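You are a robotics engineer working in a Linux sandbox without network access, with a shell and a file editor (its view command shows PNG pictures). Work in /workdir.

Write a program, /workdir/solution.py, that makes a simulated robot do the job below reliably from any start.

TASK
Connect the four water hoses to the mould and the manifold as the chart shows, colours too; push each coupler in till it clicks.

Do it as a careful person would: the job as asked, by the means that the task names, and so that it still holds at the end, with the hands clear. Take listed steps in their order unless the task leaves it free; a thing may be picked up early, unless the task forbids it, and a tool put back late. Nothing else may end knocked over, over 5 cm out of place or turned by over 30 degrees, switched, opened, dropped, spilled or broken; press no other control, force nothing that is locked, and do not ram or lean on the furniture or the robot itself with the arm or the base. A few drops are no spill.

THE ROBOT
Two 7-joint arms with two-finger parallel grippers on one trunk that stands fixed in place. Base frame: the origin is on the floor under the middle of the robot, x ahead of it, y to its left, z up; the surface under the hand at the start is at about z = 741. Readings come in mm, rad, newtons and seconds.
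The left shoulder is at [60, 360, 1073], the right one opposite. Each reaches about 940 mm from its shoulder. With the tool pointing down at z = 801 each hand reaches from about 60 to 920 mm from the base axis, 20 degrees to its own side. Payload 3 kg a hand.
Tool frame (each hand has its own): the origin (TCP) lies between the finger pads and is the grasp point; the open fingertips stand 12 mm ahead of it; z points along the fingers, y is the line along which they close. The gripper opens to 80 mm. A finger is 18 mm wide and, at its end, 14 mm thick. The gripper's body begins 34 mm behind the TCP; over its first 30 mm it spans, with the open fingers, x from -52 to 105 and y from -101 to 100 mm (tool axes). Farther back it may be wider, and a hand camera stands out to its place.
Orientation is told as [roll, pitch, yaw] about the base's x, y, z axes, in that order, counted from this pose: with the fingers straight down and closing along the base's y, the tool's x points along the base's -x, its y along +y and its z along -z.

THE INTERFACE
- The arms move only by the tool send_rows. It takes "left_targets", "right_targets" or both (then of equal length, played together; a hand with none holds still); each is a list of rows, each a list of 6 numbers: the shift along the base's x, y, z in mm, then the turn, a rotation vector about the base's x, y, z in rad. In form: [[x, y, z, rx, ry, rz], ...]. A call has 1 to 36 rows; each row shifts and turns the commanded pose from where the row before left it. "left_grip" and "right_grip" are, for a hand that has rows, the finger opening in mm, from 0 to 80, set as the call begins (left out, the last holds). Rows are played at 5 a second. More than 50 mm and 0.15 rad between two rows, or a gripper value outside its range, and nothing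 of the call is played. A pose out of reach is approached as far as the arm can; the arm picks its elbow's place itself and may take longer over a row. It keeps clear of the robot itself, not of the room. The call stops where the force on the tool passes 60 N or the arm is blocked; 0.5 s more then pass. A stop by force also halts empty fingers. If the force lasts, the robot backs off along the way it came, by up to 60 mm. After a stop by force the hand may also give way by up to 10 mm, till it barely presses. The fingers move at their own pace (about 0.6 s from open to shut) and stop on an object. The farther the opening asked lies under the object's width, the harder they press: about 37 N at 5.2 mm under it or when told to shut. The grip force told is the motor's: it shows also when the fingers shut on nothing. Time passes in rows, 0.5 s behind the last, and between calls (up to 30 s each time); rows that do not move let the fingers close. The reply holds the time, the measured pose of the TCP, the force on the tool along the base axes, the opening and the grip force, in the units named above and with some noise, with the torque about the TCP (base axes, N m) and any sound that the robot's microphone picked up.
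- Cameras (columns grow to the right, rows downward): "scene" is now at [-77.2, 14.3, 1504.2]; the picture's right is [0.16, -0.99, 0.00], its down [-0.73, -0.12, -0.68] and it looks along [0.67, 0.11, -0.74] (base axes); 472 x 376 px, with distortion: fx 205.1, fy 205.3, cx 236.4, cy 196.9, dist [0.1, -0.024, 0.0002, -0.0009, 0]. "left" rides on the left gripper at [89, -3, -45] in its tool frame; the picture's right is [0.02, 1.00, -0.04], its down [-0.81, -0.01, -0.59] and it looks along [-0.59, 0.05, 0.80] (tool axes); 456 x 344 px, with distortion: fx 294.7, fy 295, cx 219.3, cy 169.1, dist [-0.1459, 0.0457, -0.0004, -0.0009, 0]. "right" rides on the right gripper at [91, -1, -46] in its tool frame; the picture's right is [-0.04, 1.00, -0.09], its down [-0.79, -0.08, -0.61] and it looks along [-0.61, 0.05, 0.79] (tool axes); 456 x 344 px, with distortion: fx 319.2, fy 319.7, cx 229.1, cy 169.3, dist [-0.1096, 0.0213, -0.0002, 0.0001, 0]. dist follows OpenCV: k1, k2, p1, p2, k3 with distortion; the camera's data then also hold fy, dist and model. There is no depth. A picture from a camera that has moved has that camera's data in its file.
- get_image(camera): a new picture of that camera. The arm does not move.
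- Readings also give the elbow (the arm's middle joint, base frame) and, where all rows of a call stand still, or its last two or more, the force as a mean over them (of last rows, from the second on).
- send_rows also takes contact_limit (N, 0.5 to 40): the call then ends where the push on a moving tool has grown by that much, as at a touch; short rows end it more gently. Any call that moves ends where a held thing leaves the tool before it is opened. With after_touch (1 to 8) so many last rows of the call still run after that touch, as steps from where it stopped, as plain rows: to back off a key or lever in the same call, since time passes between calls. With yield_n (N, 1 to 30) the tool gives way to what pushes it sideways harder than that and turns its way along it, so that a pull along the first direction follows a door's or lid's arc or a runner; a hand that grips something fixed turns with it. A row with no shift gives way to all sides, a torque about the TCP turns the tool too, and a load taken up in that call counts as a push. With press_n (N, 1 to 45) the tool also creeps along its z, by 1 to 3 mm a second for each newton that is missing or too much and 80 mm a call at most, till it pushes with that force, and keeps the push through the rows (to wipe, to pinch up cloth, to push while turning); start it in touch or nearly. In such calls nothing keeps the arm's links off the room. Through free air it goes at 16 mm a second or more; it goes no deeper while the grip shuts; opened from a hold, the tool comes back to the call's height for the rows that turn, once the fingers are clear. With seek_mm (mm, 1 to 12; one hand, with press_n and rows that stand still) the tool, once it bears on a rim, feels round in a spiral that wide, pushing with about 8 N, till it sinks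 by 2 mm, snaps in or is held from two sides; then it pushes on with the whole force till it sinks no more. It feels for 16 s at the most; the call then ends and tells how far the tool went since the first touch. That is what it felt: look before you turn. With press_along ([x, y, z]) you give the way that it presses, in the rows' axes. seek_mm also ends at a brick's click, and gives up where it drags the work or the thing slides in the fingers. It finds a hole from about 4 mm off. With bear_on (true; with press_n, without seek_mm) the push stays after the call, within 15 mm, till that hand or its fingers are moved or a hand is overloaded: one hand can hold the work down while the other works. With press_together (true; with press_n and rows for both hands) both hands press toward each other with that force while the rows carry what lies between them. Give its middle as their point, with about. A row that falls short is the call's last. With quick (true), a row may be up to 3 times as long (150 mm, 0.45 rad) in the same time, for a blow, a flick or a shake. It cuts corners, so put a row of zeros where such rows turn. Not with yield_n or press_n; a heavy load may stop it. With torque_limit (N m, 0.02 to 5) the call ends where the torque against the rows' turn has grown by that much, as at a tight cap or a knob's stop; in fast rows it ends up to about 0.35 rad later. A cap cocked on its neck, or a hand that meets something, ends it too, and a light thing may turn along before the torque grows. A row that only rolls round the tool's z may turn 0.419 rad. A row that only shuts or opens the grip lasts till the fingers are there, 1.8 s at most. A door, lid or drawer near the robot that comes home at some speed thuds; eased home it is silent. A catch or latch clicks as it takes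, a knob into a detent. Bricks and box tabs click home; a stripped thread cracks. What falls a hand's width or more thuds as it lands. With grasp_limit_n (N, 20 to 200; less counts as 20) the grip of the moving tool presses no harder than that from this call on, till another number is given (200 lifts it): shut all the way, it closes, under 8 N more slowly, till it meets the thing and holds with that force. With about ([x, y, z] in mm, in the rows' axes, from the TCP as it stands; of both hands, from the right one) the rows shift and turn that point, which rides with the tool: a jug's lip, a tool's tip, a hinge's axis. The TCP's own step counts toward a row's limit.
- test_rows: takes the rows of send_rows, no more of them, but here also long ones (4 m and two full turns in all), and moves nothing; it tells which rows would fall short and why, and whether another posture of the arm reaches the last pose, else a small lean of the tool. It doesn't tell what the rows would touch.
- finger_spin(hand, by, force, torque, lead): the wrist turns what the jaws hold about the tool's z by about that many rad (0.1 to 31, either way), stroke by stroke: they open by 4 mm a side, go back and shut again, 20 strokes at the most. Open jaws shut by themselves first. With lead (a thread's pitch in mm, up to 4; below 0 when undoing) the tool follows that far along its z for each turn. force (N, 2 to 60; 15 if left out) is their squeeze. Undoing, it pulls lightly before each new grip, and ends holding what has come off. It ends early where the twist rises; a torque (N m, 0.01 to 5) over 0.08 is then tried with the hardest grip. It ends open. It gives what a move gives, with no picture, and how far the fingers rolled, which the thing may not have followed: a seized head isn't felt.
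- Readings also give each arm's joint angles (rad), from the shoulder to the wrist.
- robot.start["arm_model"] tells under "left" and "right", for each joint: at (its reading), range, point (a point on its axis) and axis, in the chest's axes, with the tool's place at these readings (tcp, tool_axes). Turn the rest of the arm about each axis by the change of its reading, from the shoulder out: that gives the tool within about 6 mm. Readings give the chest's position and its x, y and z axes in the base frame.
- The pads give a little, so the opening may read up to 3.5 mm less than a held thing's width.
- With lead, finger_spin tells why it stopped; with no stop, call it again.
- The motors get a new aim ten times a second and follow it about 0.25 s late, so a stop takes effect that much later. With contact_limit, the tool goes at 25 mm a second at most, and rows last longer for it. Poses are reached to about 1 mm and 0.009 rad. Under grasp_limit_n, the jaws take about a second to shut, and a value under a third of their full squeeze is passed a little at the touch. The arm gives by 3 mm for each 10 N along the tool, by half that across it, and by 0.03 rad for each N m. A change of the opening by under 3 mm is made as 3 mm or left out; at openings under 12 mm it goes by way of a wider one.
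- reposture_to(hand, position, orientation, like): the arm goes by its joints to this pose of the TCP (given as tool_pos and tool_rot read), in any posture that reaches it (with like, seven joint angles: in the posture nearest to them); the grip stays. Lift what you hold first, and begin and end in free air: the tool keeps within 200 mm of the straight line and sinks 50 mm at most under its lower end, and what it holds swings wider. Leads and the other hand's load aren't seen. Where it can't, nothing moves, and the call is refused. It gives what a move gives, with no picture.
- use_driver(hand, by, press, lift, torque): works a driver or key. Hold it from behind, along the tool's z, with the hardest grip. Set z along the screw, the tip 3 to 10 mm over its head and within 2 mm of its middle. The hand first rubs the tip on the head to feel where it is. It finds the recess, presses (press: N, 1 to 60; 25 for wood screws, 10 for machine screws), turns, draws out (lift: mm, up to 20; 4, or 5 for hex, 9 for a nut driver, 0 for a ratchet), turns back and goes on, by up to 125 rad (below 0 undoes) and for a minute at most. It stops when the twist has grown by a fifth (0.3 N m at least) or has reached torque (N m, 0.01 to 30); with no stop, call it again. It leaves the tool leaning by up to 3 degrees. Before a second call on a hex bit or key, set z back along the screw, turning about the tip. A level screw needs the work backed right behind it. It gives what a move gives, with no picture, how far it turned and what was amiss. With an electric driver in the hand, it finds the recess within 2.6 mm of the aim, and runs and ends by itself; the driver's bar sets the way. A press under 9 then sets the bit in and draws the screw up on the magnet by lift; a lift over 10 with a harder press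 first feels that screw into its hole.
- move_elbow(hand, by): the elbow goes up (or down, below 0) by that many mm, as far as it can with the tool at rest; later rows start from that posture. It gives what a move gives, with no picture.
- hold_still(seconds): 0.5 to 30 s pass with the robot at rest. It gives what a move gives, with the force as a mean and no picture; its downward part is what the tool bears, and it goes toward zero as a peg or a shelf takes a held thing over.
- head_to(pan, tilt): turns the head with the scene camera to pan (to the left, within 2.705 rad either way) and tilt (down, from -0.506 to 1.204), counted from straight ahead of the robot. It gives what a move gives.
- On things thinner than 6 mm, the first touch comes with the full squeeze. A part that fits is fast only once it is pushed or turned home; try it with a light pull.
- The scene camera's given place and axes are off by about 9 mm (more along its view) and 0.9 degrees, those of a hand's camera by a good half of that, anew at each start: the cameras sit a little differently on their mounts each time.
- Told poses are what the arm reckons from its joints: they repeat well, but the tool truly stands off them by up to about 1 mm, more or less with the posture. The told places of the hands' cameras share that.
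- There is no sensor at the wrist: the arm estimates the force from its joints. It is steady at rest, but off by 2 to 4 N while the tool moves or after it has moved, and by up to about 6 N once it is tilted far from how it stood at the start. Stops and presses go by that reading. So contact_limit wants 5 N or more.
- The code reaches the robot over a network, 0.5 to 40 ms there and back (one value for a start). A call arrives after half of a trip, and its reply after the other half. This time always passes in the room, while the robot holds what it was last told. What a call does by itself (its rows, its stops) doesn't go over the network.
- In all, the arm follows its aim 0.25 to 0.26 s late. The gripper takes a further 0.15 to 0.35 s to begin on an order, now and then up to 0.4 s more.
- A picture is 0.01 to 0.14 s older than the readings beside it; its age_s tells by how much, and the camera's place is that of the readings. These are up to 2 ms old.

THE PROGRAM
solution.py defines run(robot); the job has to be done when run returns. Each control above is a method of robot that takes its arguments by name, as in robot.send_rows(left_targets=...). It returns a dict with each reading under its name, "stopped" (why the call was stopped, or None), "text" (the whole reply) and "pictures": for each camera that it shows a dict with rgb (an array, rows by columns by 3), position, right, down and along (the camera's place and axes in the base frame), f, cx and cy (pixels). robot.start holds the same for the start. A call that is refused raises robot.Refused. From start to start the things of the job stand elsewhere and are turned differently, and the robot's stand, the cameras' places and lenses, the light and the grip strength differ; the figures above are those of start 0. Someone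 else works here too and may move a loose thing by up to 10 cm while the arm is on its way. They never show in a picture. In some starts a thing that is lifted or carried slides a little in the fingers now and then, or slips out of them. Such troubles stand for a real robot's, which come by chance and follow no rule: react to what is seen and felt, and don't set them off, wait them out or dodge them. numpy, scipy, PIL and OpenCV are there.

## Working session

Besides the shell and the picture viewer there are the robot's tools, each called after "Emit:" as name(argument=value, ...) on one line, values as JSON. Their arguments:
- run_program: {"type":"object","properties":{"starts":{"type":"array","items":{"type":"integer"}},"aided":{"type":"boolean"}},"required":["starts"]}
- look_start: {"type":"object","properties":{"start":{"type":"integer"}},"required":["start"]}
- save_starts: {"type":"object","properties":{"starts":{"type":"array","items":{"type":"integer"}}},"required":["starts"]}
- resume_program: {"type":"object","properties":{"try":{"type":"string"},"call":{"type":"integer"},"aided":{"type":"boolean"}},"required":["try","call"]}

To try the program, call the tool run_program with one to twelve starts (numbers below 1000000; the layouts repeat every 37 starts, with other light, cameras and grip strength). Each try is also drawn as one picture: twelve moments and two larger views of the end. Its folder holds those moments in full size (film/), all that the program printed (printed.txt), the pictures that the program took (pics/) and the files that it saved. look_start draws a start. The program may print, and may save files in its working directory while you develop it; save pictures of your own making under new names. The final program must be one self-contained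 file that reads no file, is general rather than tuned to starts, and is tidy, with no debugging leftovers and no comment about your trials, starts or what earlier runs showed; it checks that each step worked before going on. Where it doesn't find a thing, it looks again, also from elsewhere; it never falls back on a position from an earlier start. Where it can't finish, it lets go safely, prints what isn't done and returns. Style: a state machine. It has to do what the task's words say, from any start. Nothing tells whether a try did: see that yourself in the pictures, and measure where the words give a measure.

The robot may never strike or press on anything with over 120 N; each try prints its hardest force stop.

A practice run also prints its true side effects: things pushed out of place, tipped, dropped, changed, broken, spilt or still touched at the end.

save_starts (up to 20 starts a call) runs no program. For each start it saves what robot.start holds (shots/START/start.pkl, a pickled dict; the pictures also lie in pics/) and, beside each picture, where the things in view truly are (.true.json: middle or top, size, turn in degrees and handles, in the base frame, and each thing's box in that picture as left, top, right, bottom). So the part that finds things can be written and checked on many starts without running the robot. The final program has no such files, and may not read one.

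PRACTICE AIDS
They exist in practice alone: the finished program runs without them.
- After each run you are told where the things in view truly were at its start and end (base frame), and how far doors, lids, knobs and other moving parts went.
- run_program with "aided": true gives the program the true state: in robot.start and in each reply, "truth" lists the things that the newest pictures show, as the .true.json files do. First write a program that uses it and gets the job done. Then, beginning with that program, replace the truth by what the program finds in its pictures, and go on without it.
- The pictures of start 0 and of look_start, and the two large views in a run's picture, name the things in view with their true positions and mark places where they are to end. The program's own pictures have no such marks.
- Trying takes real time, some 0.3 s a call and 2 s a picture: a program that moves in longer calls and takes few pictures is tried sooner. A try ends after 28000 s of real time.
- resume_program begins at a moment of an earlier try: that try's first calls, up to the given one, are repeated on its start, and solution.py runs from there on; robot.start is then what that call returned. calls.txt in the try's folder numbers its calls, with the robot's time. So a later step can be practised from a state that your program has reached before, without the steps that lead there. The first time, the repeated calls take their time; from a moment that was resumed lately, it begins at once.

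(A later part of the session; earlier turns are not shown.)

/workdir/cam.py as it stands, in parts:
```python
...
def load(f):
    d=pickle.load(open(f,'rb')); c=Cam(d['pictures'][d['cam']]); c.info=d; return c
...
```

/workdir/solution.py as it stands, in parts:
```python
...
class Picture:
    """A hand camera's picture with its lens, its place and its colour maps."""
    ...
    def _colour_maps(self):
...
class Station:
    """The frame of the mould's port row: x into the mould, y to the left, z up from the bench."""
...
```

Emit:
run_program(starts=[0,14], aided=true)

```text
start 0: the program ran to its end; ended at 91 s after 76 calls; force stops 0; side effects: none; picture: runs/009_start0/film.png
truly, at the start (base frame, mm): blue water hose middle [627.0, 68.0, 746.0]; blue hose coupler middle [595.0, 289.0, 749.0], turned 7.0 degrees; blue hose coupler middle [683.0, -149.0, 749.0], turned -164.0 degrees; red water hose middle [622.0, -71.0, 752.0]; red hose coupler middle [646.0, 145.0, 749.0], turned 13.0 degrees; red hose coupler middle [576.0, -290.0, 750.0], turned 176.0 degrees; black water hose middle [605.0, 400.0, 746.0]; black hose coupler middle [704.0, 462.0, 749.0], turned -82.0 degrees; black hose coupler middle [717.0, 402.0, 749.0], turned -62.0 degrees; black water hose middle [530.0, -274.0, 746.0]; black hose coupler middle [649.0, -255.0, 749.0], turned -103.0 degrees; black hose coupler middle [628.0, -343.0, 749.0], turned -103.0 degrees
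truly, at the end (base frame, mm): blue water hose middle [627.0, 68.0, 746.0]; blue hose coupler middle [595.0, 289.0, 749.0], turned 7.0 degrees; blue hose coupler middle [683.0, -149.0, 749.0], turned -164.0 degrees; red water hose middle [622.0, -71.0, 752.0]; red hose coupler middle [646.0, 145.0, 749.0], turned 13.0 degrees; red hose coupler middle [576.0, -290.0, 750.0], turned 176.0 degrees; black water hose middle [605.0, 400.0, 746.0]; black hose coupler middle [704.0, 462.0, 749.0], turned -82.0 degrees; black hose coupler middle [717.0, 402.0, 749.0], turned -62.0 degrees; black water hose middle [530.0, -274.0, 746.0]; black hose coupler middle [649.0, -255.0, 749.0], turned -103.0 degrees; black hose coupler middle [628.0, -343.0, 749.0], turned -103.0 degrees
 [699.1 266.6 792. ] 0.11 0.27
left True 5 [699.  266.5 792.3] 0.14 0.38
left True 6 [698.9 266.2 792.8] 0.17 0.37
True
True
{'red': array([ 697.54055233, -176.57407843,  785.59080099]), 'blue': array([ 697.73071939, -110.5743524 ,  786.09080099])}
right True 5 [698.9 266.3 792.8] 0.16 0.37
right True 3 [698.9 266.3 792.8] 0.16 0.38
right True 4 [698.9 266.3 792.7] 0.15 0.37
right True 4 [698.9 266.4 792.7] 0.16 0.39
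right True 6 [698.8 266.4 792.5] 0.18 0.44
right True 2 [698.8 266.4 792.4] 0.17 0.44
right True 3 [698.8 266.4 792.4] 0.19 0.44
right True 4 [698.8 266.5 792.4] 0.19 0.46
LOC [[0.1, 120.1, 51.7], [-0.2, 71.9, 51.9], [-0.0, 24.0, 52.0], [0.0, -24.0, 52.1], [0.0, -72.0, 52.2], [0.0, -120.0, 52.2], [-0.1, -256.8, 52.4], [-0.0, -322.7, 52.5]] bench 740.7
True [ 0.185 -0.447 -0.129  2.557 -0.175  0.506 -2.953]
True [ 0.248 -0.183  0.314  2.265 -0.379  0.634 -2.307]
True [ 1.215 -1.229 -1.089  2.414 -1.292  1.178 -2.503]
True [ 1.693 -0.86  -1.073  2.344 -1.232  1.121 -1.986]

start 14: the program ran to its end; ended at 90 s after 76 calls; force stops 0; side effects: none; picture: runs/009_start14/film.png
truly, at the start (base frame, mm): blue water hose middle [687.0, -50.0, 749.0]; blue hose coupler middle [783.0, 143.0, 752.0], turned -31.0 degrees; blue hose coupler middle [688.0, -262.0, 752.0], turned -164.0 degrees; red water hose middle [545.0, 12.0, 750.0]; red hose coupler middle [565.0, 232.0, 753.0], turned -12.0 degrees; red hose coupler middle [577.0, -207.0, 752.0], turned -170.0 degrees; black water hose middle [603.0, 228.0, 749.0]; black hose coupler middle [692.0, 307.0, 752.0], turned -70.0 degrees; black hose coupler middle [723.0, 223.0, 752.0], turned -70.0 degrees; black water hose middle [679.0, -478.0, 749.0]; black hose coupler middle [741.0, -376.0, 752.0], turned -55.0 degrees; black hose coupler middle [798.0, -451.0, 752.0], turned -57.0 degrees
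truly, at the end (base frame, mm): blue water hose middle [687.0, -50.0, 749.0]; blue hose coupler middle [783.0, 143.0, 752.0], turned -31.0 degrees; blue hose coupler middle [688.0, -262.0, 752.0], turned -164.0 degrees; red water hose middle [545.0, 12.0, 750.0]; red hose coupler middle [565.0, 232.0, 753.0], turned -12.0 degrees; red hose coupler middle [577.0, -207.0, 752.0], turned -170.0 degrees; black water hose middle [603.0, 228.0, 749.0]; black hose coupler middle [692.0, 307.0, 752.0], turned -70.0 degrees; black hose coupler middle [723.0, 223.0, 752.0], turned -70.0 degrees; black water hose middle [679.0, -478.0, 749.0]; black hose coupler middle [741.0, -376.0, 752.0], turned -55.0 degrees; black hose coupler middle [798.0, -451.0, 752.0], turned -57.0 degrees
e 5 [796.6 126.6 796. ] 0.13 0.27
left True 5 [796.6 126.5 795.9] 0.14 0.3
left True 6 [796.6 126.4 796.1] 0.18 0.45
True
True
{'blue': array([ 759.34872765, -248.83084972,  792.378681  ]), 'red': array([ 752.65814393, -315.99844674,  793.378681  ])}
right True 5 [796.6 126.4 796.1] 0.16 0.45
right True 4 [796.6 126.4 796.2] 0.15 0.42
right True 4 [796.7 126.4 796.4] 0.16 0.4
right True 4 [796.7 126.4 796.3] 0.16 0.42
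right True 7 [796.8 126.3 796.4] 0.14 0.44
right True 2 [796.7 126.4 796.3] 0.16 0.43
right True 3 [796.7 126.4 796.3] 0.14 0.45
right True 5 [796.8 126.3 796.4] 0.18 0.45
LOC [[-0.1, 119.9, 52.2], [0.1, 71.9, 52.1], [0.0, 23.9, 52.0], [-0.0, -24.0, 52.0], [-0.0, -71.9, 51.9], [0.0, -119.8, 51.8], [0.2, -256.3, 51.5], [0.2, -322.0, 51.4]] bench 744.2
True [-0.082 -0.295 -0.099  2.412  0.037  0.501 -3.257]
True [-0.012 -0.164  0.316  2.248 -0.278  0.583 -2.532]
True [ 1.616 -0.717 -1.354  2.119 -1.042  0.843 -2.517]
True [ 2.292 -0.454 -1.627  1.944 -0.946  0.866 -2.162]
```

```bash
cd /workdir; grep -h . runs/009*/printed.txt
```

```text
row 60 [[695. 268. 793.]
 [696.  29. 793.]]
left True 6 [692.8 269.3 791.9] 0.0 0.0
left True 5 [693.3 269.2 793. ] 0.04 0.09
left True 5 [698.9 267.1 793.5] 0.04 0.1
left True 6 [699.  266.7 791.3] 0.08 0.19
left True 4 [699.1 266.7 791.9] 0.1 0.19
left True 5 [699.1 266.6 792. ] 0.11 0.27
left True 5 [699.  266.5 792.3] 0.14 0.38
left True 6 [698.9 266.2 792.8] 0.17 0.37
True
True
{'red': array([ 697.54055233, -176.57407843,  785.59080099]), 'blue': array([ 697.73071939, -110.5743524 ,  786.09080099])}
right True 5 [698.9 266.3 792.8] 0.16 0.37
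right True 3 [698.9 266.3 792.8] 0.16 0.38
right True 4 [698.9 266.3 792.7] 0.15 0.37
right True 4 [698.9 266.4 792.7] 0.16 0.39
right True 6 [698.8 266.4 792.5] 0.18 0.44
right True 2 [698.8 266.4 792.4] 0.17 0.44
right True 3 [698.8 266.4 792.4] 0.19 0.44
right True 4 [698.8 266.5 792.4] 0.19 0.46
LOC [[0.1, 120.1, 51.7], [-0.2, 71.9, 51.9], [-0.0, 24.0, 52.0], [0.0, -24.0, 52.1], [0.0, -72.0, 52.2], [0.0, -120.0, 52.2], [-0.1, -256.8, 52.4], [-0.0, -322.7, 52.5]] bench 740.7
True [ 0.185 -0.447 -0.129  2.557 -0.175  0.506 -2.953]
True [ 0.248 -0.183  0.314  2.265 -0.379  0.634 -2.307]
True [ 1.215 -1.229 -1.089  2.414 -1.292  1.178 -2.503]
True [ 1.693 -0.86  -1.073  2.344 -1.232  1.121 -1.986]
row 60 [[ 814.  121.  793.]
 [ 784. -122.  793.]]
left True 6 [809.  128.  790.3] 0.0 0.0
left True 6 [797.2 125.4 795.6] 0.02 0.08
left True 6 [796.8 126.7 795.6] 0.05 0.12
left True 5 [796.6 126.4 794.6] 0.07 0.17
left True 4 [796.7 126.5 796.1] 0.14 0.24
left True 5 [796.6 126.6 796. ] 0.13 0.27
left True 5 [796.6 126.5 795.9] 0.14 0.3
left True 6 [796.6 126.4 796.1] 0.18 0.45
True
True
{'blue': array([ 759.34872765, -248.83084972,  792.378681  ]), 'red': array([ 752.65814393, -315.99844674,  793.378681  ])}
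right True 5 [796.6 126.4 796.1] 0.16 0.45
right True 4 [796.6 126.4 796.2] 0.15 0.42
right True 4 [796.7 126.4 796.4] 0.16 0.4
right True 4 [796.7 126.4 796.3] 0.16 0.42
right True 7 [796.8 126.3 796.4] 0.14 0.44
right True 2 [796.7 126.4 796.3] 0.16 0.43
right True 3 [796.7 126.4 796.3] 0.14 0.45
right True 5 [796.8 126.3 796.4] 0.18 0.45
LOC [[-0.1, 119.9, 52.2], [0.1, 71.9, 52.1], [0.0, 23.9, 52.0], [-0.0, -24.0, 52.0], [-0.0, -71.9, 51.9], [0.0, -119.8, 51.8], [0.2, -256.3, 51.5], [0.2, -322.0, 51.4]] bench 744.2
True [-0.082 -0.295 -0.099  2.412  0.037  0.501 -3.257]
True [-0.012 -0.164  0.316  2.248 -0.278  0.583 -2.532]
True [ 1.616 -0.717 -1.354  2.119 -1.042  0.843 -2.517]
True [ 2.292 -0.454 -1.627  1.944 -0.946  0.866 -2.162]
```

```bash
cd /workdir && ls && wc -l src/*.py dev/*.py && nproc && free -g
```

```text
base.py
cam.py
dev
mont.py
pics
runs
shots
show.py
solution.py
src
start0
t1.py
t2.py
t3.py
v
   64 src/10_head.py
  112 src/20_picture.py
  131 src/30_arm.py
  102 src/40_ports.py
   42 dev/collect.py
  451 total
2
               total        used        free      shared  buff/cache   available
Mem:               3           0           3           0           0           3
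Swap:              0           0           0
```

```bash
cd /workdir && cat src/10_head.py src/20_picture.py src/30_arm.py
```

```text
"""Connect the four water hoses to the mould and the manifold as the chart shows.

The robot finds the ports, calibrates both hand cameras on their holes and reads
the chart.  Then it works through the couplers: survey the bench, pick a coupler
up, measure how it sits in the fingers, push it in till it snaps, let go.
Lengths are in mm and angles in rad, in the base frame unless said otherwise.
"""
import itertools
from dataclasses import dataclass, field

import cv2
import numpy as np
from scipy import ndimage
from scipy.optimize import least_squares
from scipy.spatial.transform import Rotation

DEG = np.pi / 180
UP = np.array([0.0, 0.0, 1.0])
TOOL_DOWN = np.diag([-1.0, 1.0, -1.0])
COLOURS = ("blue", "red", "black")

ROUGH_BENCH_Z = 741.0       # only aims the first look
PORT_HEIGHT = 52.0          # of a port's axis over the bench
PORT_SPACING = 48.0
LABEL_RISE = 21.0           # from a manifold port up to its coloured label

# A coupler, along its axis from its middle.
TIP, HEX_FRONT, BAND_FRONT, BAND_REAR, HEX_REAR, TAIL = 25.5, 11.5, -5.7, -15.7, -18.5, -30.5
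SPIGOT_RADIUS, HEX_RADIUS, HEX_FLAT, HOSE_RADIUS = 4.0, 9.8, 8.5, 4.0


class Setback(Exception):
    """A step did not work; the job goes on from a new look."""


class GiveUp(Exception):
    """The job cannot be finished."""


def unit(v):
    return v / np.linalg.norm(v, axis=-1, keepdims=True)


def wrap(angle):
    return (angle + np.pi) % (2 * np.pi) - np.pi


def direction(heading):
    return np.array([np.cos(heading), np.sin(heading), 0.0])


def heading_of(v):
    return float(np.arctan2(v[1], v[0]))


def ramp(x, low, high):
    """0 at low, 1 at high, linear between."""
    return np.clip((x - low) / (high - low), 0.0, 1.0)


def at_height(point, z):
    return np.array([point[0], point[1], z])


# ---------------------------------------------------------------- pictures

class Picture:
    """A hand camera's picture with its lens, its place and its colour maps."""

    def __init__(self, data, arm):
        self.arm = arm
        self.told_centre = np.array(data["position"], float)
        u, _, vt = np.linalg.svd(np.array([data["right"], data["down"], data["along"]], float))
        self.told_axes = u @ vt
        self.focal = np.array([data["f"], data.get("fy", data["f"])])
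        self.middle = np.array([data["cx"], data["cy"]])
        self.dist = np.array(data.get("dist", np.zeros(5)), float)
        self.opening = arm.width
        raw = np.asarray(data["rgb"], np.float32) + 1
        self.size = np.array(raw.shape[1::-1])
        cast = np.median((raw / raw.mean(2, keepdims=True))[::4, ::4].reshape(-1, 3), axis=0)
        self.rgb = raw / cast
        self.grey = self.rgb.mean(2)
        self.maps = self._colour_maps()

    def _colour_maps(self):
        smooth = cv2.GaussianBlur(self.rgb, (0, 0), 0.6)
        hue = cv2.cvtColor(smooth, cv2.COLOR_RGB2HSV)[..., 0]
        hue = np.where(hue > 300, hue - 360, hue)
        vivid = np.ptp(smooth, axis=2) / (smooth.max(2) + 12)
        return {"brass": ramp(vivid, 0.2, 0.42) * ramp(hue, 14, 24) * ramp(hue, 80, 62),
                "red": ramp(vivid, 0.25, 0.5) * ramp(hue, 24, 14),
                "blue": ramp(vivid, 0.2, 0.42) * ramp(hue, 175, 195) * ramp(hue, 275, 255)}

    @property
    def centre(self):
        return self.told_centre + self.arm.mount_error[:3] @ self.told_axes

    @property
    def axes(self):
        return cv2.Rodrigues(self.arm.mount_error[3:])[0] @ self.told_axes

    def tool_frame(self):
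        """The TCP and the tool's axes (as columns) when the picture was taken."""
        axes = self.told_axes.T @ self.arm.camera_axes
        return self.told_centre - axes @ self.arm.camera_place, axes

    def project(self, points):
        local = (np.asarray(points, float) - self.centre) @ self.axes.T
        depth = np.maximum(local[..., 2], 1.0)
        x, y = np.clip(local[..., 0] / depth, -1.3, 1.3), np.clip(local[..., 1] / depth, -1.0, 1.0)
        k1, k2, p1, p2, k3 = self.dist
        r2 = x * x + y * y
        radial = 1 + r2 * (k1 + r2 * (k2 + r2 * k3))
        bent = np.stack([x * radial + 2 * p1 * x * y + p2 * (r2 + 2 * x * x),
                         y * radial + 2 * p2 * x * y + p1 * (r2 + 2 * y * y)], -1)
        return bent * self.focal + self.middle

    def rays(self, pixels):
        lens = np.array([[self.focal[0], 0, self.middle[0]], [0, self.focal[1], self.middle[1]], [0, 0, 1]])
        flat = cv2.undistortPoints(np.asarray(pixels, float).reshape(-1, 1, 2), lens, self.dist)[:, 0]
        return unit(np.c_[flat, np.ones(len(flat))] @ self.axes)

    def on_level(self, pixels, z):
        rays = self.rays(pixels)
        return self.centre + rays * (z - self.centre[2]) / rays[:, 2:]

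    def shows(self, points, margin=0):
        pixels = self.project(points)
        return np.all((pixels >= margin) & (pixels <= self.size - 1 - margin), axis=-1)

    def sample(self, image, points):
        """The image's values at a two-dimensional array of points in space."""
        return cv2.remap(image, self.project(points).astype(np.float32), None, cv2.INTER_LINEAR,
                         borderMode=cv2.BORDER_REPLICATE)

    def cover(self, solids):
        """1 where one of the convex solids, each given by its corners, lies in the picture."""
        mask = np.zeros(self.grey.shape, np.float32)
        for corners in solids:
            outline = np.concatenate([corners, (corners[:, None] + corners[None]).reshape(-1, 3) / 2])
            cv2.fillConvexPoly(mask, cv2.convexHull(self.project(outline).round().astype(np.int32)), 1.0)
        return mask

    def finger_cover(self):
        tcp, axes = self.tool_frame()
        gap = self.opening / 2
        parts = [box_corners((-10, 10), (gap - 1, gap + 16), (-10, 13)),
                 box_corners((-12, 12), (gap + 5, gap + 28), (-34, -6))]
        return self.cover([tcp + (part * [1, side, 1]) @ axes.T for part in parts for side in (1, -1)])


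def box_corners(xs, ys, zs):
    return np.array(list(itertools.product(xs, ys, zs)), float)


def plane_grid(origin, across, down, columns, rows):
    """Points origin + column * across + row * down, as an array of rows by columns."""
    return origin + np.asarray(columns)[None, :, None] * across + np.asarray(rows)[:, None, None] * down


def blob_centres(weight, least_area):
    _, _, stats, centres = cv2.connectedComponentsWithStats((weight > 0.5).astype(np.uint8))
    return centres[1:][stats[1:, cv2.CC_STAT_AREA] >= least_area]


def peaks(score, least, size):
    """(row, column) of the local maxima over least, the highest first."""
    found = np.argwhere((score >= ndimage.maximum_filter(score, size)) & (score > least))
    kept = []
    for place in sorted(found, key=lambda p: -score[tuple(p)]):
        if all(np.abs(place - other).max() > size / 2 for other in kept):
            kept.append(place)
    return kept


# ---------------------------------------------------------------- arms

@dataclass
class Pose:
    """A place of the TCP with the tool's yaw (not wrapped) and pitch."""
    point: np.ndarray
    yaw: float
    pitch: float
    roll: float = 0.0

    @property
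    def axes(self):
        return Rotation.from_euler("xyz", [self.roll, self.pitch, self.yaw]).as_matrix() @ TOOL_DOWN

    @property
    def vector(self):
        return np.r_[self.point, self.yaw, self.pitch, self.roll]

    def at(self, point):
        return Pose(np.asarray(point, float), self.yaw, self.pitch, self.roll)

    def shifted(self, shift):
        return self.at(self.point + shift)

    def row_to(self, other):
        return np.r_[other.point - self.point, Rotation.from_matrix(other.axes @ self.axes.T).as_rotvec()]


def rows_through(poses, step, turn):
    """Rows of at most step mm and turn rad that lead from the first pose through the others."""
    rows = []
    for start, end in zip(poses, poses[1:]):
        change = end.vector - start.vector
        count = int(np.ceil(max(np.linalg.norm(change[:3]) / step, np.abs(change[3:]).sum() / turn, 1)))
        stops = [Pose(v[:3], *v[3:]) for v in np.linspace(start.vector, end.vector, count + 1)]
        rows += [a.row_to(b).tolist() for a, b in zip(stops, stops[1:])]
    return rows


class Arm:
    """One arm with its gripper and camera."""

    REST = [[0.0] * 6]

    def __init__(self, robot, name, sounds):
        self.robot, self.name, self.sounds = robot, name, sounds
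        self.side = 1 if name == "left" else -1
        self.reply = robot.start
        self.aim = Pose(np.zeros(3), 0.0, 0.0)
        self.aim = self.pose
        self.mount_error = np.zeros(6)
        first = Picture(robot.start["pictures"][name], self)
        self.camera_axes = first.told_axes @ self.aim.axes
        self.camera_place = (first.told_centre - self.aim.point) @ self.aim.axes

    def reading(self, what):
        return np.array(self.reply[f"{self.name}_{what}"], float)

    @property
    def pose(self):
        roll, pitch, yaw = self.reading("tool_rot")
        return Pose(self.reading("tool_pos"), self.aim.yaw + wrap(yaw - self.aim.yaw), pitch, roll)

    @property
    def width(self):
        return float(self.reading("width"))

    @property
    def force(self):
        return self.reading("force")

    def facing(self, point, heading, lean):
        """The pose with the camera ahead along heading and the hand leaning back."""
        return Pose(np.asarray(point, float), heading - self.side * np.pi, lean)

    def _take(self, reply):
        self.reply = reply
        self.sounds.append(str(reply.get("heard", "")))

    def play(self, rows, grip=None, **options):
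        """Send rows; False if the robot stopped them."""
        if grip is not None:
            options[f"{self.name}_grip"] = float(grip)
        for first in range(0, len(rows), 36):
            self._take(self.robot.send_rows(**{f"{self.name}_targets": rows[first:first + 36]}, **options))
            if self.reply["stopped"]:
                return False
        return True

    def go(self, *poses, step=45.0, turn=0.14, **options):
        """Move through the poses; True if the tool has arrived at the last."""
        for pose in poses:
            rows = rows_through([self.aim, pose], step, turn)
            free = self.play(rows, **options)
            self.aim = Pose(pose.point, (self.aim.yaw + pose.yaw) / 2, pose.pitch)
            miss = self.pose.row_to(pose)
            if not free or np.linalg.norm(miss[:3]) > 6 or np.linalg.norm(miss[3:]) > 0.05:
                self.aim = self.pose
                return False
            self.aim = pose
        return True

    def must_go(self, *poses, **options):
        if not self.go(*poses, **options):
            raise Setback(f"the {self.name} hand did not arrive ({self.reply['stopped'] or 'fell short'})")

    def trim(self, tolerance=0.5):
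        """Take out what is left between the tool's pose and its aim."""
        for _ in range(4):
            miss = self.pose.row_to(self.aim)
            if np.linalg.norm(miss[:3]) < tolerance and np.linalg.norm(miss[3:]) < 0.012:
                break
            self.play([(0.8 * miss).tolist()] + self.REST)

    def can_go(self, *poses):
        path = [self.aim, *poses]
        rows = next(r for r in (rows_through(path, 80.0 * k, 0.3 * k) for k in range(1, 12)) if len(r) <= 36)
        try:
            return "fall short" not in self.robot.test_rows(**{f"{self.name}_targets": rows})["text"]
        except self.robot.Refused:
            return False

        self.play(self.REST * 5, grip=opening)
        return self.width

    def look(self):
        self.play(self.REST)
        return Picture(self.robot.get_image(camera=self.name)["pictures"][self.name], self)
```

```bash
cd /workdir && cat src/40_ports.py dev/collect.py show.py
```

```text
# ---------------------------------------------------------------- ports

def find_port_row(picture):
    """Rough places of six brass sockets in an evenly spaced row, from left to right, or None."""
    blobs = blob_centres(cv2.morphologyEx(picture.maps["brass"], cv2.MORPH_CLOSE, np.ones((3, 3))), 20)
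    if len(blobs) < 6:
        return None
    points = picture.on_level(blobs, ROUGH_BENCH_Z + PORT_HEIGHT)
    best, best_miss = None, 7.0
    for left, right in itertools.permutations(points, 2):
        span = left - right
        if span[1] > abs(span[0]) and abs(np.linalg.norm(span) / (5 * PORT_SPACING) - 1) < 0.18:
            row = np.linspace(left, right, 6)
            miss = np.linalg.norm(row[:, None] - points, axis=2).min(1).max()
            if miss < best_miss:
                best, best_miss = row, miss
    return best


def find_sockets(picture, middle, left, half_width):
    """Brass rings round a hole in the upright plane through middle, the clearest first."""
    columns, rows = np.arange(-half_width - 9, half_width + 9.1, 0.5), np.arange(-27, 27.1, 0.5)
    grid = plane_grid(middle, left, UP, columns, rows)
    brass = picture.sample(picture.maps["brass"], grid) * picture.shows(grid)
    radius = np.hypot(*np.meshgrid(*[np.arange(-9, 9.1, 0.5)] * 2))
    ring, hole = (radius > 6) & (radius < 8.6), radius < 4
    score = cv2.matchTemplate(brass, (ring / ring.sum() - hole / hole.sum()).astype(np.float32), cv2.TM_CCORR)
    return [grid[row + 18, column + 18] for row, column in peaks(score, 0.45, 50)]


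def locate_hole(picture, guess, left):
    """The pixel of a port's centre, about which its face is symmetric, or None."""
    sockets = find_sockets(picture, guess, left, 16) if picture.shows(guess, 8) else []
    if not sockets:
        return None
    angles = np.arange(32) * np.pi / 16
    rings = np.arange(3, 7.1, 0.4)[:, None, None] * (np.outer(np.cos(angles), left) + np.outer(np.sin(angles), UP))

    def colours(shift):
        pixels = picture.project(sockets[0] + shift[0] * left + shift[1] * UP + rings)
        return np.stack([ndimage.map_coordinates(picture.rgb[..., k], [pixels[..., 1], pixels[..., 0]], order=1,
                                                 output=float) for k in range(3)], -1)

    def asymmetry(shift):
        seen = colours(shift)
        return (seen[:, :16] - seen[:, 16:]).ravel()

    fit = least_squares(asymmetry, np.zeros(2), loss="soft_l1", f_scale=8, max_nfev=25)
    contrast = colours(fit.x).mean(1).std(0).mean() + 1
    if np.sqrt(np.mean(fit.fun ** 2)) > 0.7 * contrast or np.linalg.norm(fit.x) > 4:
        return None
    return picture.project(sockets[0] + fit.x[0] * left + fit.x[1] * UP)


def adjust(points, sightings, arms):
    """Fit the ports' places and the cameras' mount errors to (picture, port index, pixel) sightings."""
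    spread = np.tile([5.0, 5.0, 5.0, 0.01, 0.01, 0.01], len(arms))
    count = len(spread)

    def misses(x):
        for arm, error in zip(arms, x[:count].reshape(-1, 6)):
            arm.mount_error = error.copy()
        places = x[count:].reshape(-1, 3)
        seen = [picture.project(places[index]) - pixel for picture, index, pixel in sightings]
        return np.r_[np.ravel(seen) / 0.25, x[:count] / spread, (places - points).ravel() / 30]

    start = np.r_[np.ravel([arm.mount_error for arm in arms]), points.ravel()]
    fit = least_squares(misses, start, loss="soft_l1", f_scale=1.5, max_nfev=30,
                        x_scale=np.r_[spread, np.full(points.size, 5.0)])
    pixel_misses = np.linalg.norm(misses(fit.x)[:2 * len(sightings)].reshape(-1, 2), axis=1) * 0.25
    return fit.x[count:].reshape(-1, 3), pixel_misses


def label_colour(picture, port, left):
    """'blue' or 'red' if such a label is over the port, else None."""
    patch = plane_grid(port + LABEL_RISE * UP, left, UP, np.arange(-22, 23), np.arange(-5, 6))
    share = {colour: picture.sample(picture.maps[colour], patch).mean() for colour in ("blue", "red")}
    colour = max(share, key=share.get)
    return colour if share[colour] > 0.25 else None


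class Station:
    """The frame of the mould's port row: x into the mould, y to the left, z up from the bench."""

    def __init__(self, row):
        self.left = unit(at_height(np.linspace(1, -1, len(row)) @ row, 0.0))
        self.inward = np.cross(self.left, UP)
        self.heading = heading_of(self.inward)
        self.axes = np.array([self.inward, self.left, UP])
        self.origin = row.mean(0) - PORT_HEIGHT * UP

    @property
    def bench_z(self):
        return self.origin[2]

    def local(self, points):
        return (np.asarray(points, float) - self.origin) @ self.axes.T

    def world(self, points):
        return self.origin + np.asarray(points, float) @ self.axes


import pickle
CAL=[(-110,0,185,0,-10,0),(-75,0,110,0,-13,0),(-115,70,145,-35,-13,0),(-115,-70,145,35,-13,0),(-75,25,145,0,-13,25),(-75,-25,145,0,-13,-25),(-65,0,95,0,-33,0),(-70,0,185,0,12,0)]
def run(robot):
    sounds=[];L,R=arms=[Arm(robot,n,sounds) for n in ('left','right')]
    def park(a): a.go(Pose(np.array([380,a.side*520,1130.]),a.aim.yaw,a.aim.pitch))
    park(R)
    for y in (60,220,-100):
        L.go(Pose(np.array([450,y,1100.]),0,-10*DEG)); row=find_port_row(L.look())
        if row is not None: break
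    print('row',y,row[[0,5]].round())
    pts=row; S=[]; out={}
    def calib(a,y0):
        nonlocal pts
        for x,y,z,ya,pi,ro in CAL:
            st=Station(pts[:6])
            ok=a.go(Pose(st.world([x,y+y0,z]),st.heading+ya*DEG,pi*DEG,ro*DEG))
            p=a.look()
            if a is R and len(pts)==6:
                f={label_colour(p,s,st.left):s for s in find_sockets(p,st.world([0,-320,PORT_HEIGHT]),st.left,150)[::-1]}
                print(f); pts=np.r_[pts,[f['blue'],f['red']]]
            n=len(S)
            for k,P in enumerate(pts):
                uv=locate_hole(p,P,st.left)
                if uv is not None: S.append((p,k,uv))
            pts,e=adjust(pts,S,arms)
            print(a.name,ok,len(S)-n,pts[0].round(1),np.median(e).round(2),e.max().round(2))
    calib(L,20)
    st=Station(pts[:6]); ch=[]
    for x,y in ((-120,0),(-60,80)):
        print(L.go(Pose(st.world([x,y,290]),st.heading,-38*DEG))); ch.append(L.look())
    park(L); R.go(Pose(st.world([-150,-250,300]),st.heading,0)); calib(R,-215)
    st=Station(pts[:6]); print('LOC',st.local(pts).round(1).tolist(), 'bench',st.bench_z.round(1))
    sv=[]
    for a,ys in ((R,(-480,-220)),(L,(300,40))):
        a.go(a.aim.at(at_height(a.aim.point,1100)))
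        for y in ys:
            ok=a.go(a.facing(st.world([-150,y,390]),st.heading,30*DEG),grip=0); sv.append(a.look()); print(ok,a.reading('joint angles'))
        park(a)
    for a in arms: a.robot=None; a.reply={k:v for k,v in a.reply.items() if k!='pictures'}
    def pk(p): return dict(p.__dict__,arm=p.arm.name,maps=None,grey=None,rgb=p.rgb.astype(np.float16))
    pickle.dump(dict(pts=pts,arms={a.name:dict(mount_error=a.mount_error,camera_axes=a.camera_axes,camera_place=a.camera_place) for a in arms},chart=[pk(p) for p in ch],survey=[pk(p) for p in sv],first=pk(S[0][0])),open('data.pkl','wb'))
    print('\n'*1500)
import sys,pickle,cv2,numpy as np
# usage: show.py cols scale files...
cols=int(sys.argv[1]); sc=float(sys.argv[2]); ims=[]
for f in sys.argv[3:]:
    if f.endswith('.pkl'):
        d=pickle.load(open(f,'rb')); c=d['cam']; a=d['pictures'][c]['rgb'][...,::-1]
    else:
        a=cv2.imread(f); c='scene' if 'scene' in f else 'h'
    if c!='scene': a=a[::-1,::-1]
    a=cv2.resize(np.ascontiguousarray(a),(int(456*sc),int(344*sc)),interpolation=cv2.INTER_CUBIC)
    cv2.putText(a,f.split('/')[-1][:-4],(4,a.shape[0]-6),0,0.5,(0,255,255),1)
    ims.append(a)
while len(ims)%cols: ims.append(ims[0]*0)
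cv2.imwrite('/workdir/v/m.png',np.vstack([np.hstack(ims[i:i+cols]) for i in range(0,len(ims),cols)]))
```

```bash
cd /workdir && sed -i "s/    print('\\\\n'\*1500)//; s/            print(a.name,ok.*$//; s/; print(ok,a.reading('joint angles'))//; s/print(f); //; s/print(L.go(\(.*\))); ch.append/L.go(\1); ch.append/" dev/collect.py && tail -22 dev/collect.py && cat src/*.py dev/collect.py > solution.py && cat > dev/lib.py <<'E'
import sys,glob,pickle,types,numpy as np,cv2
def loadsrc():
    m=types.ModuleType('sol'); sys.modules['sol']=m
    for f in sorted(glob.glob('/workdir/src/*.py')): exec(compile(open(f).read(),f,'exec'),m.__dict__)
    return m
S=loadsrc()
def unpk(d,arms):
    p=S.Picture.__new__(S.Picture); p.__dict__.update(d); p.arm=arms[d['arm']]
    p.rgb=d['rgb'].astype(np.float32); p.grey=p.rgb.mean(2); p.maps=p._colour_maps(); return p
def data(folder):
    d=pickle.load(open(folder+'/data.pkl','rb'))
    arms={k:types.SimpleNamespace(name=k,**v) for k,v in d['arms'].items()}
    for k in ('chart','survey'): d[k]=[unpk(x,arms) for x in d[k]]
    d['first']=unpk(d['first'],arms); d['st']=S.Station(d['pts'][:6]); return d
def bgr(p,rot=True):
    a=np.clip(p.rgb[...,::-1],0,255).astype(np.uint8)
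    return np.ascontiguousarray(a[::-1,::-1] if rot else a)
def mont(ims,cols,name='/workdir/v/m.png',sc=1):
    h=max(i.shape[0] for i in ims); w=max(i.shape[1] for i in ims)
    ims=[np.clip(i,0,255).astype(np.uint8) for i in ims]
    ims=[np.dstack([i]*3) if i.ndim==2 else i for i in ims]
    ims=[np.pad(i,((0,h-i.shape[0]+2),(0,w-i.shape[1]+2),(0,0))) for i in ims]
    while len(ims)%cols: ims.append(ims[0]*0)
    o=np.vstack([np.hstack(ims[i:i+cols]) for i in range(0,len(ims),cols)])
    if sc!=1: o=cv2.resize(o,None,fx=sc,fy=sc,interpolation=cv2.INTER_AREA if sc<1 else cv2.INTER_CUBIC)
    cv2.imwrite(name,o)
E
cat > /tmp/a.py <<'E'
import sys; sys.path.insert(0,'/workdir/dev')
from lib import *
d=data('/workdir/runs/009_start0'); e=data('/workdir/runs/009_start14')
mont([bgr(p) for p in d['chart']+e['chart'][:1]]+[bgr(p,False) for p in d['survey']+e['survey'][1:3]],3)
E
python /tmp/a.py
```

```text
            n=len(S)
            for k,P in enumerate(pts):
                uv=locate_hole(p,P,st.left)
                if uv is not None: S.append((p,k,uv))
            pts,e=adjust(pts,S,arms)

    calib(L,20)
    st=Station(pts[:6]); ch=[]
    for x,y in ((-120,0),(-60,80)):
        L.go(Pose(st.world([x,y,290]),st.heading,-38*DEG)); ch.append(L.look())
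    park(L); R.go(Pose(st.world([-150,-250,300]),st.heading,0)); calib(R,-215)
    st=Station(pts[:6]); print('LOC',st.local(pts).round(1).tolist(), 'bench',st.bench_z.round(1))
    sv=[]
    for a,ys in ((R,(-480,-220)),(L,(300,40))):
        a.go(a.aim.at(at_height(a.aim.point,1100)))
        for y in ys:
            ok=a.go(a.facing(st.world([-150,y,390]),st.heading,30*DEG),grip=0); sv.append(a.look())
        park(a)
    for a in arms: a.robot=None; a.reply={k:v for k,v in a.reply.items() if k!='pictures'}
    def pk(p): return dict(p.__dict__,arm=p.arm.name,maps=None,grey=None,rgb=p.rgb.astype(np.float16))
    pickle.dump(dict(pts=pts,arms={a.name:dict(mount_error=a.mount_error,camera_axes=a.camera_axes,camera_place=a.camera_place) for a in arms},chart=[pk(p) for p in ch],survey=[pk(p) for p in sv],first=pk(S[0][0])),open('data.pkl','wb'))
```

View /workdir/v/m.png

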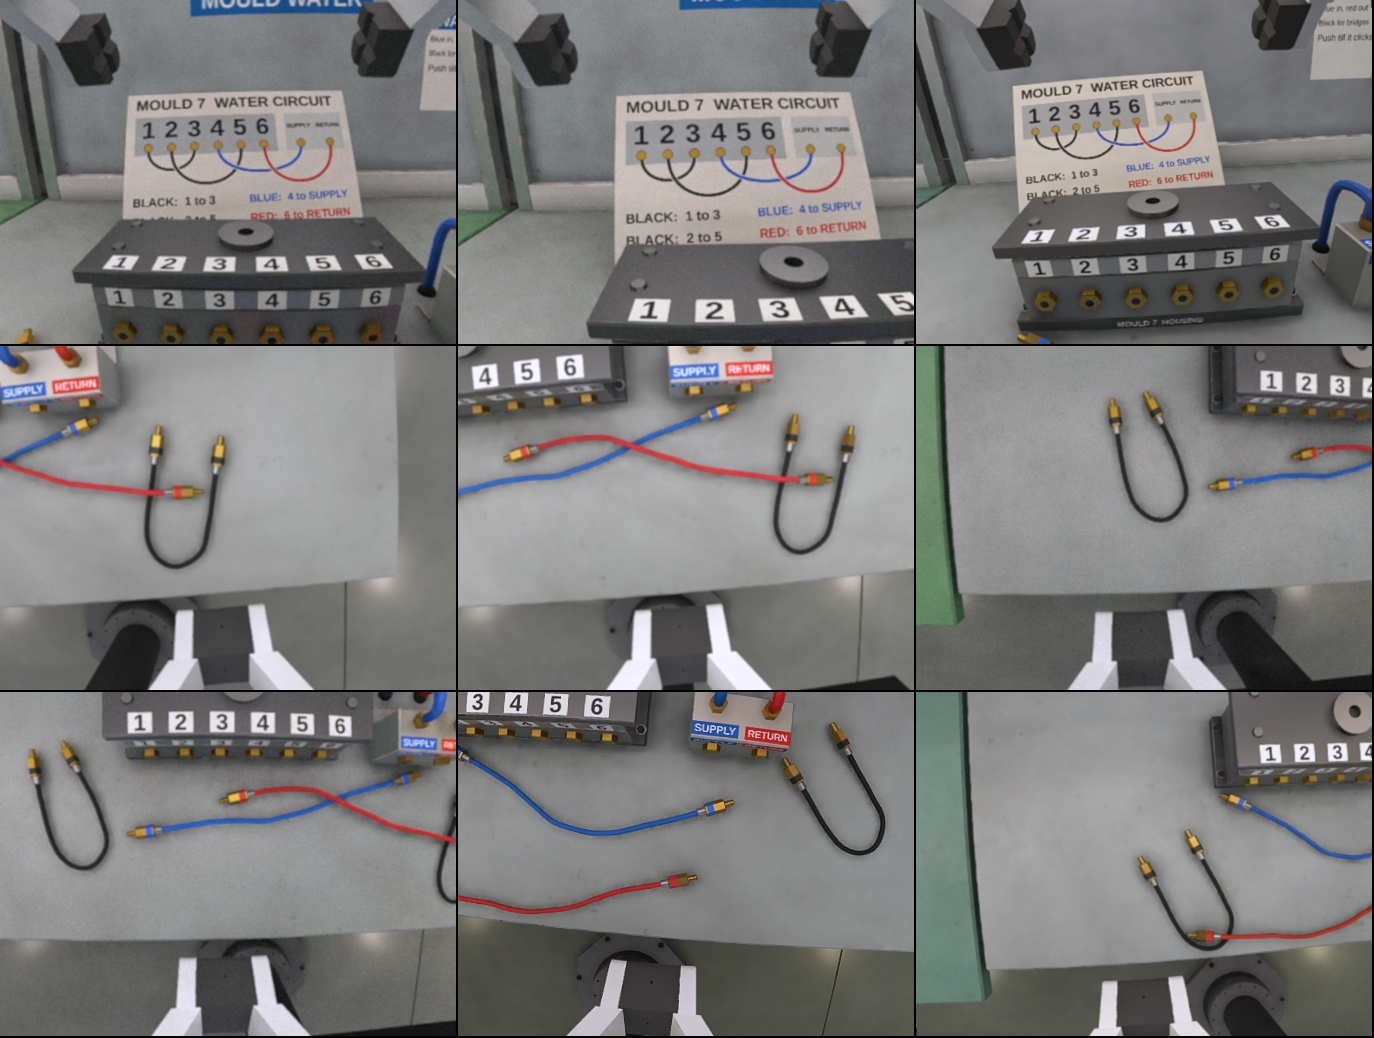

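```bash
cd /workdir && sed -i "s/st.world(\[-150,y,390\])/st.world([-95,y,390])/; s/for x,y in ((-120,0),(-60,80))/for x,y in ((-100,0),(-30,0))/; s/print('row',y,row\[\[0,5\]\].round())/pass/" dev/collect.py && cat src/*.py dev/collect.py > solution.py
```

```text
(no output)
```

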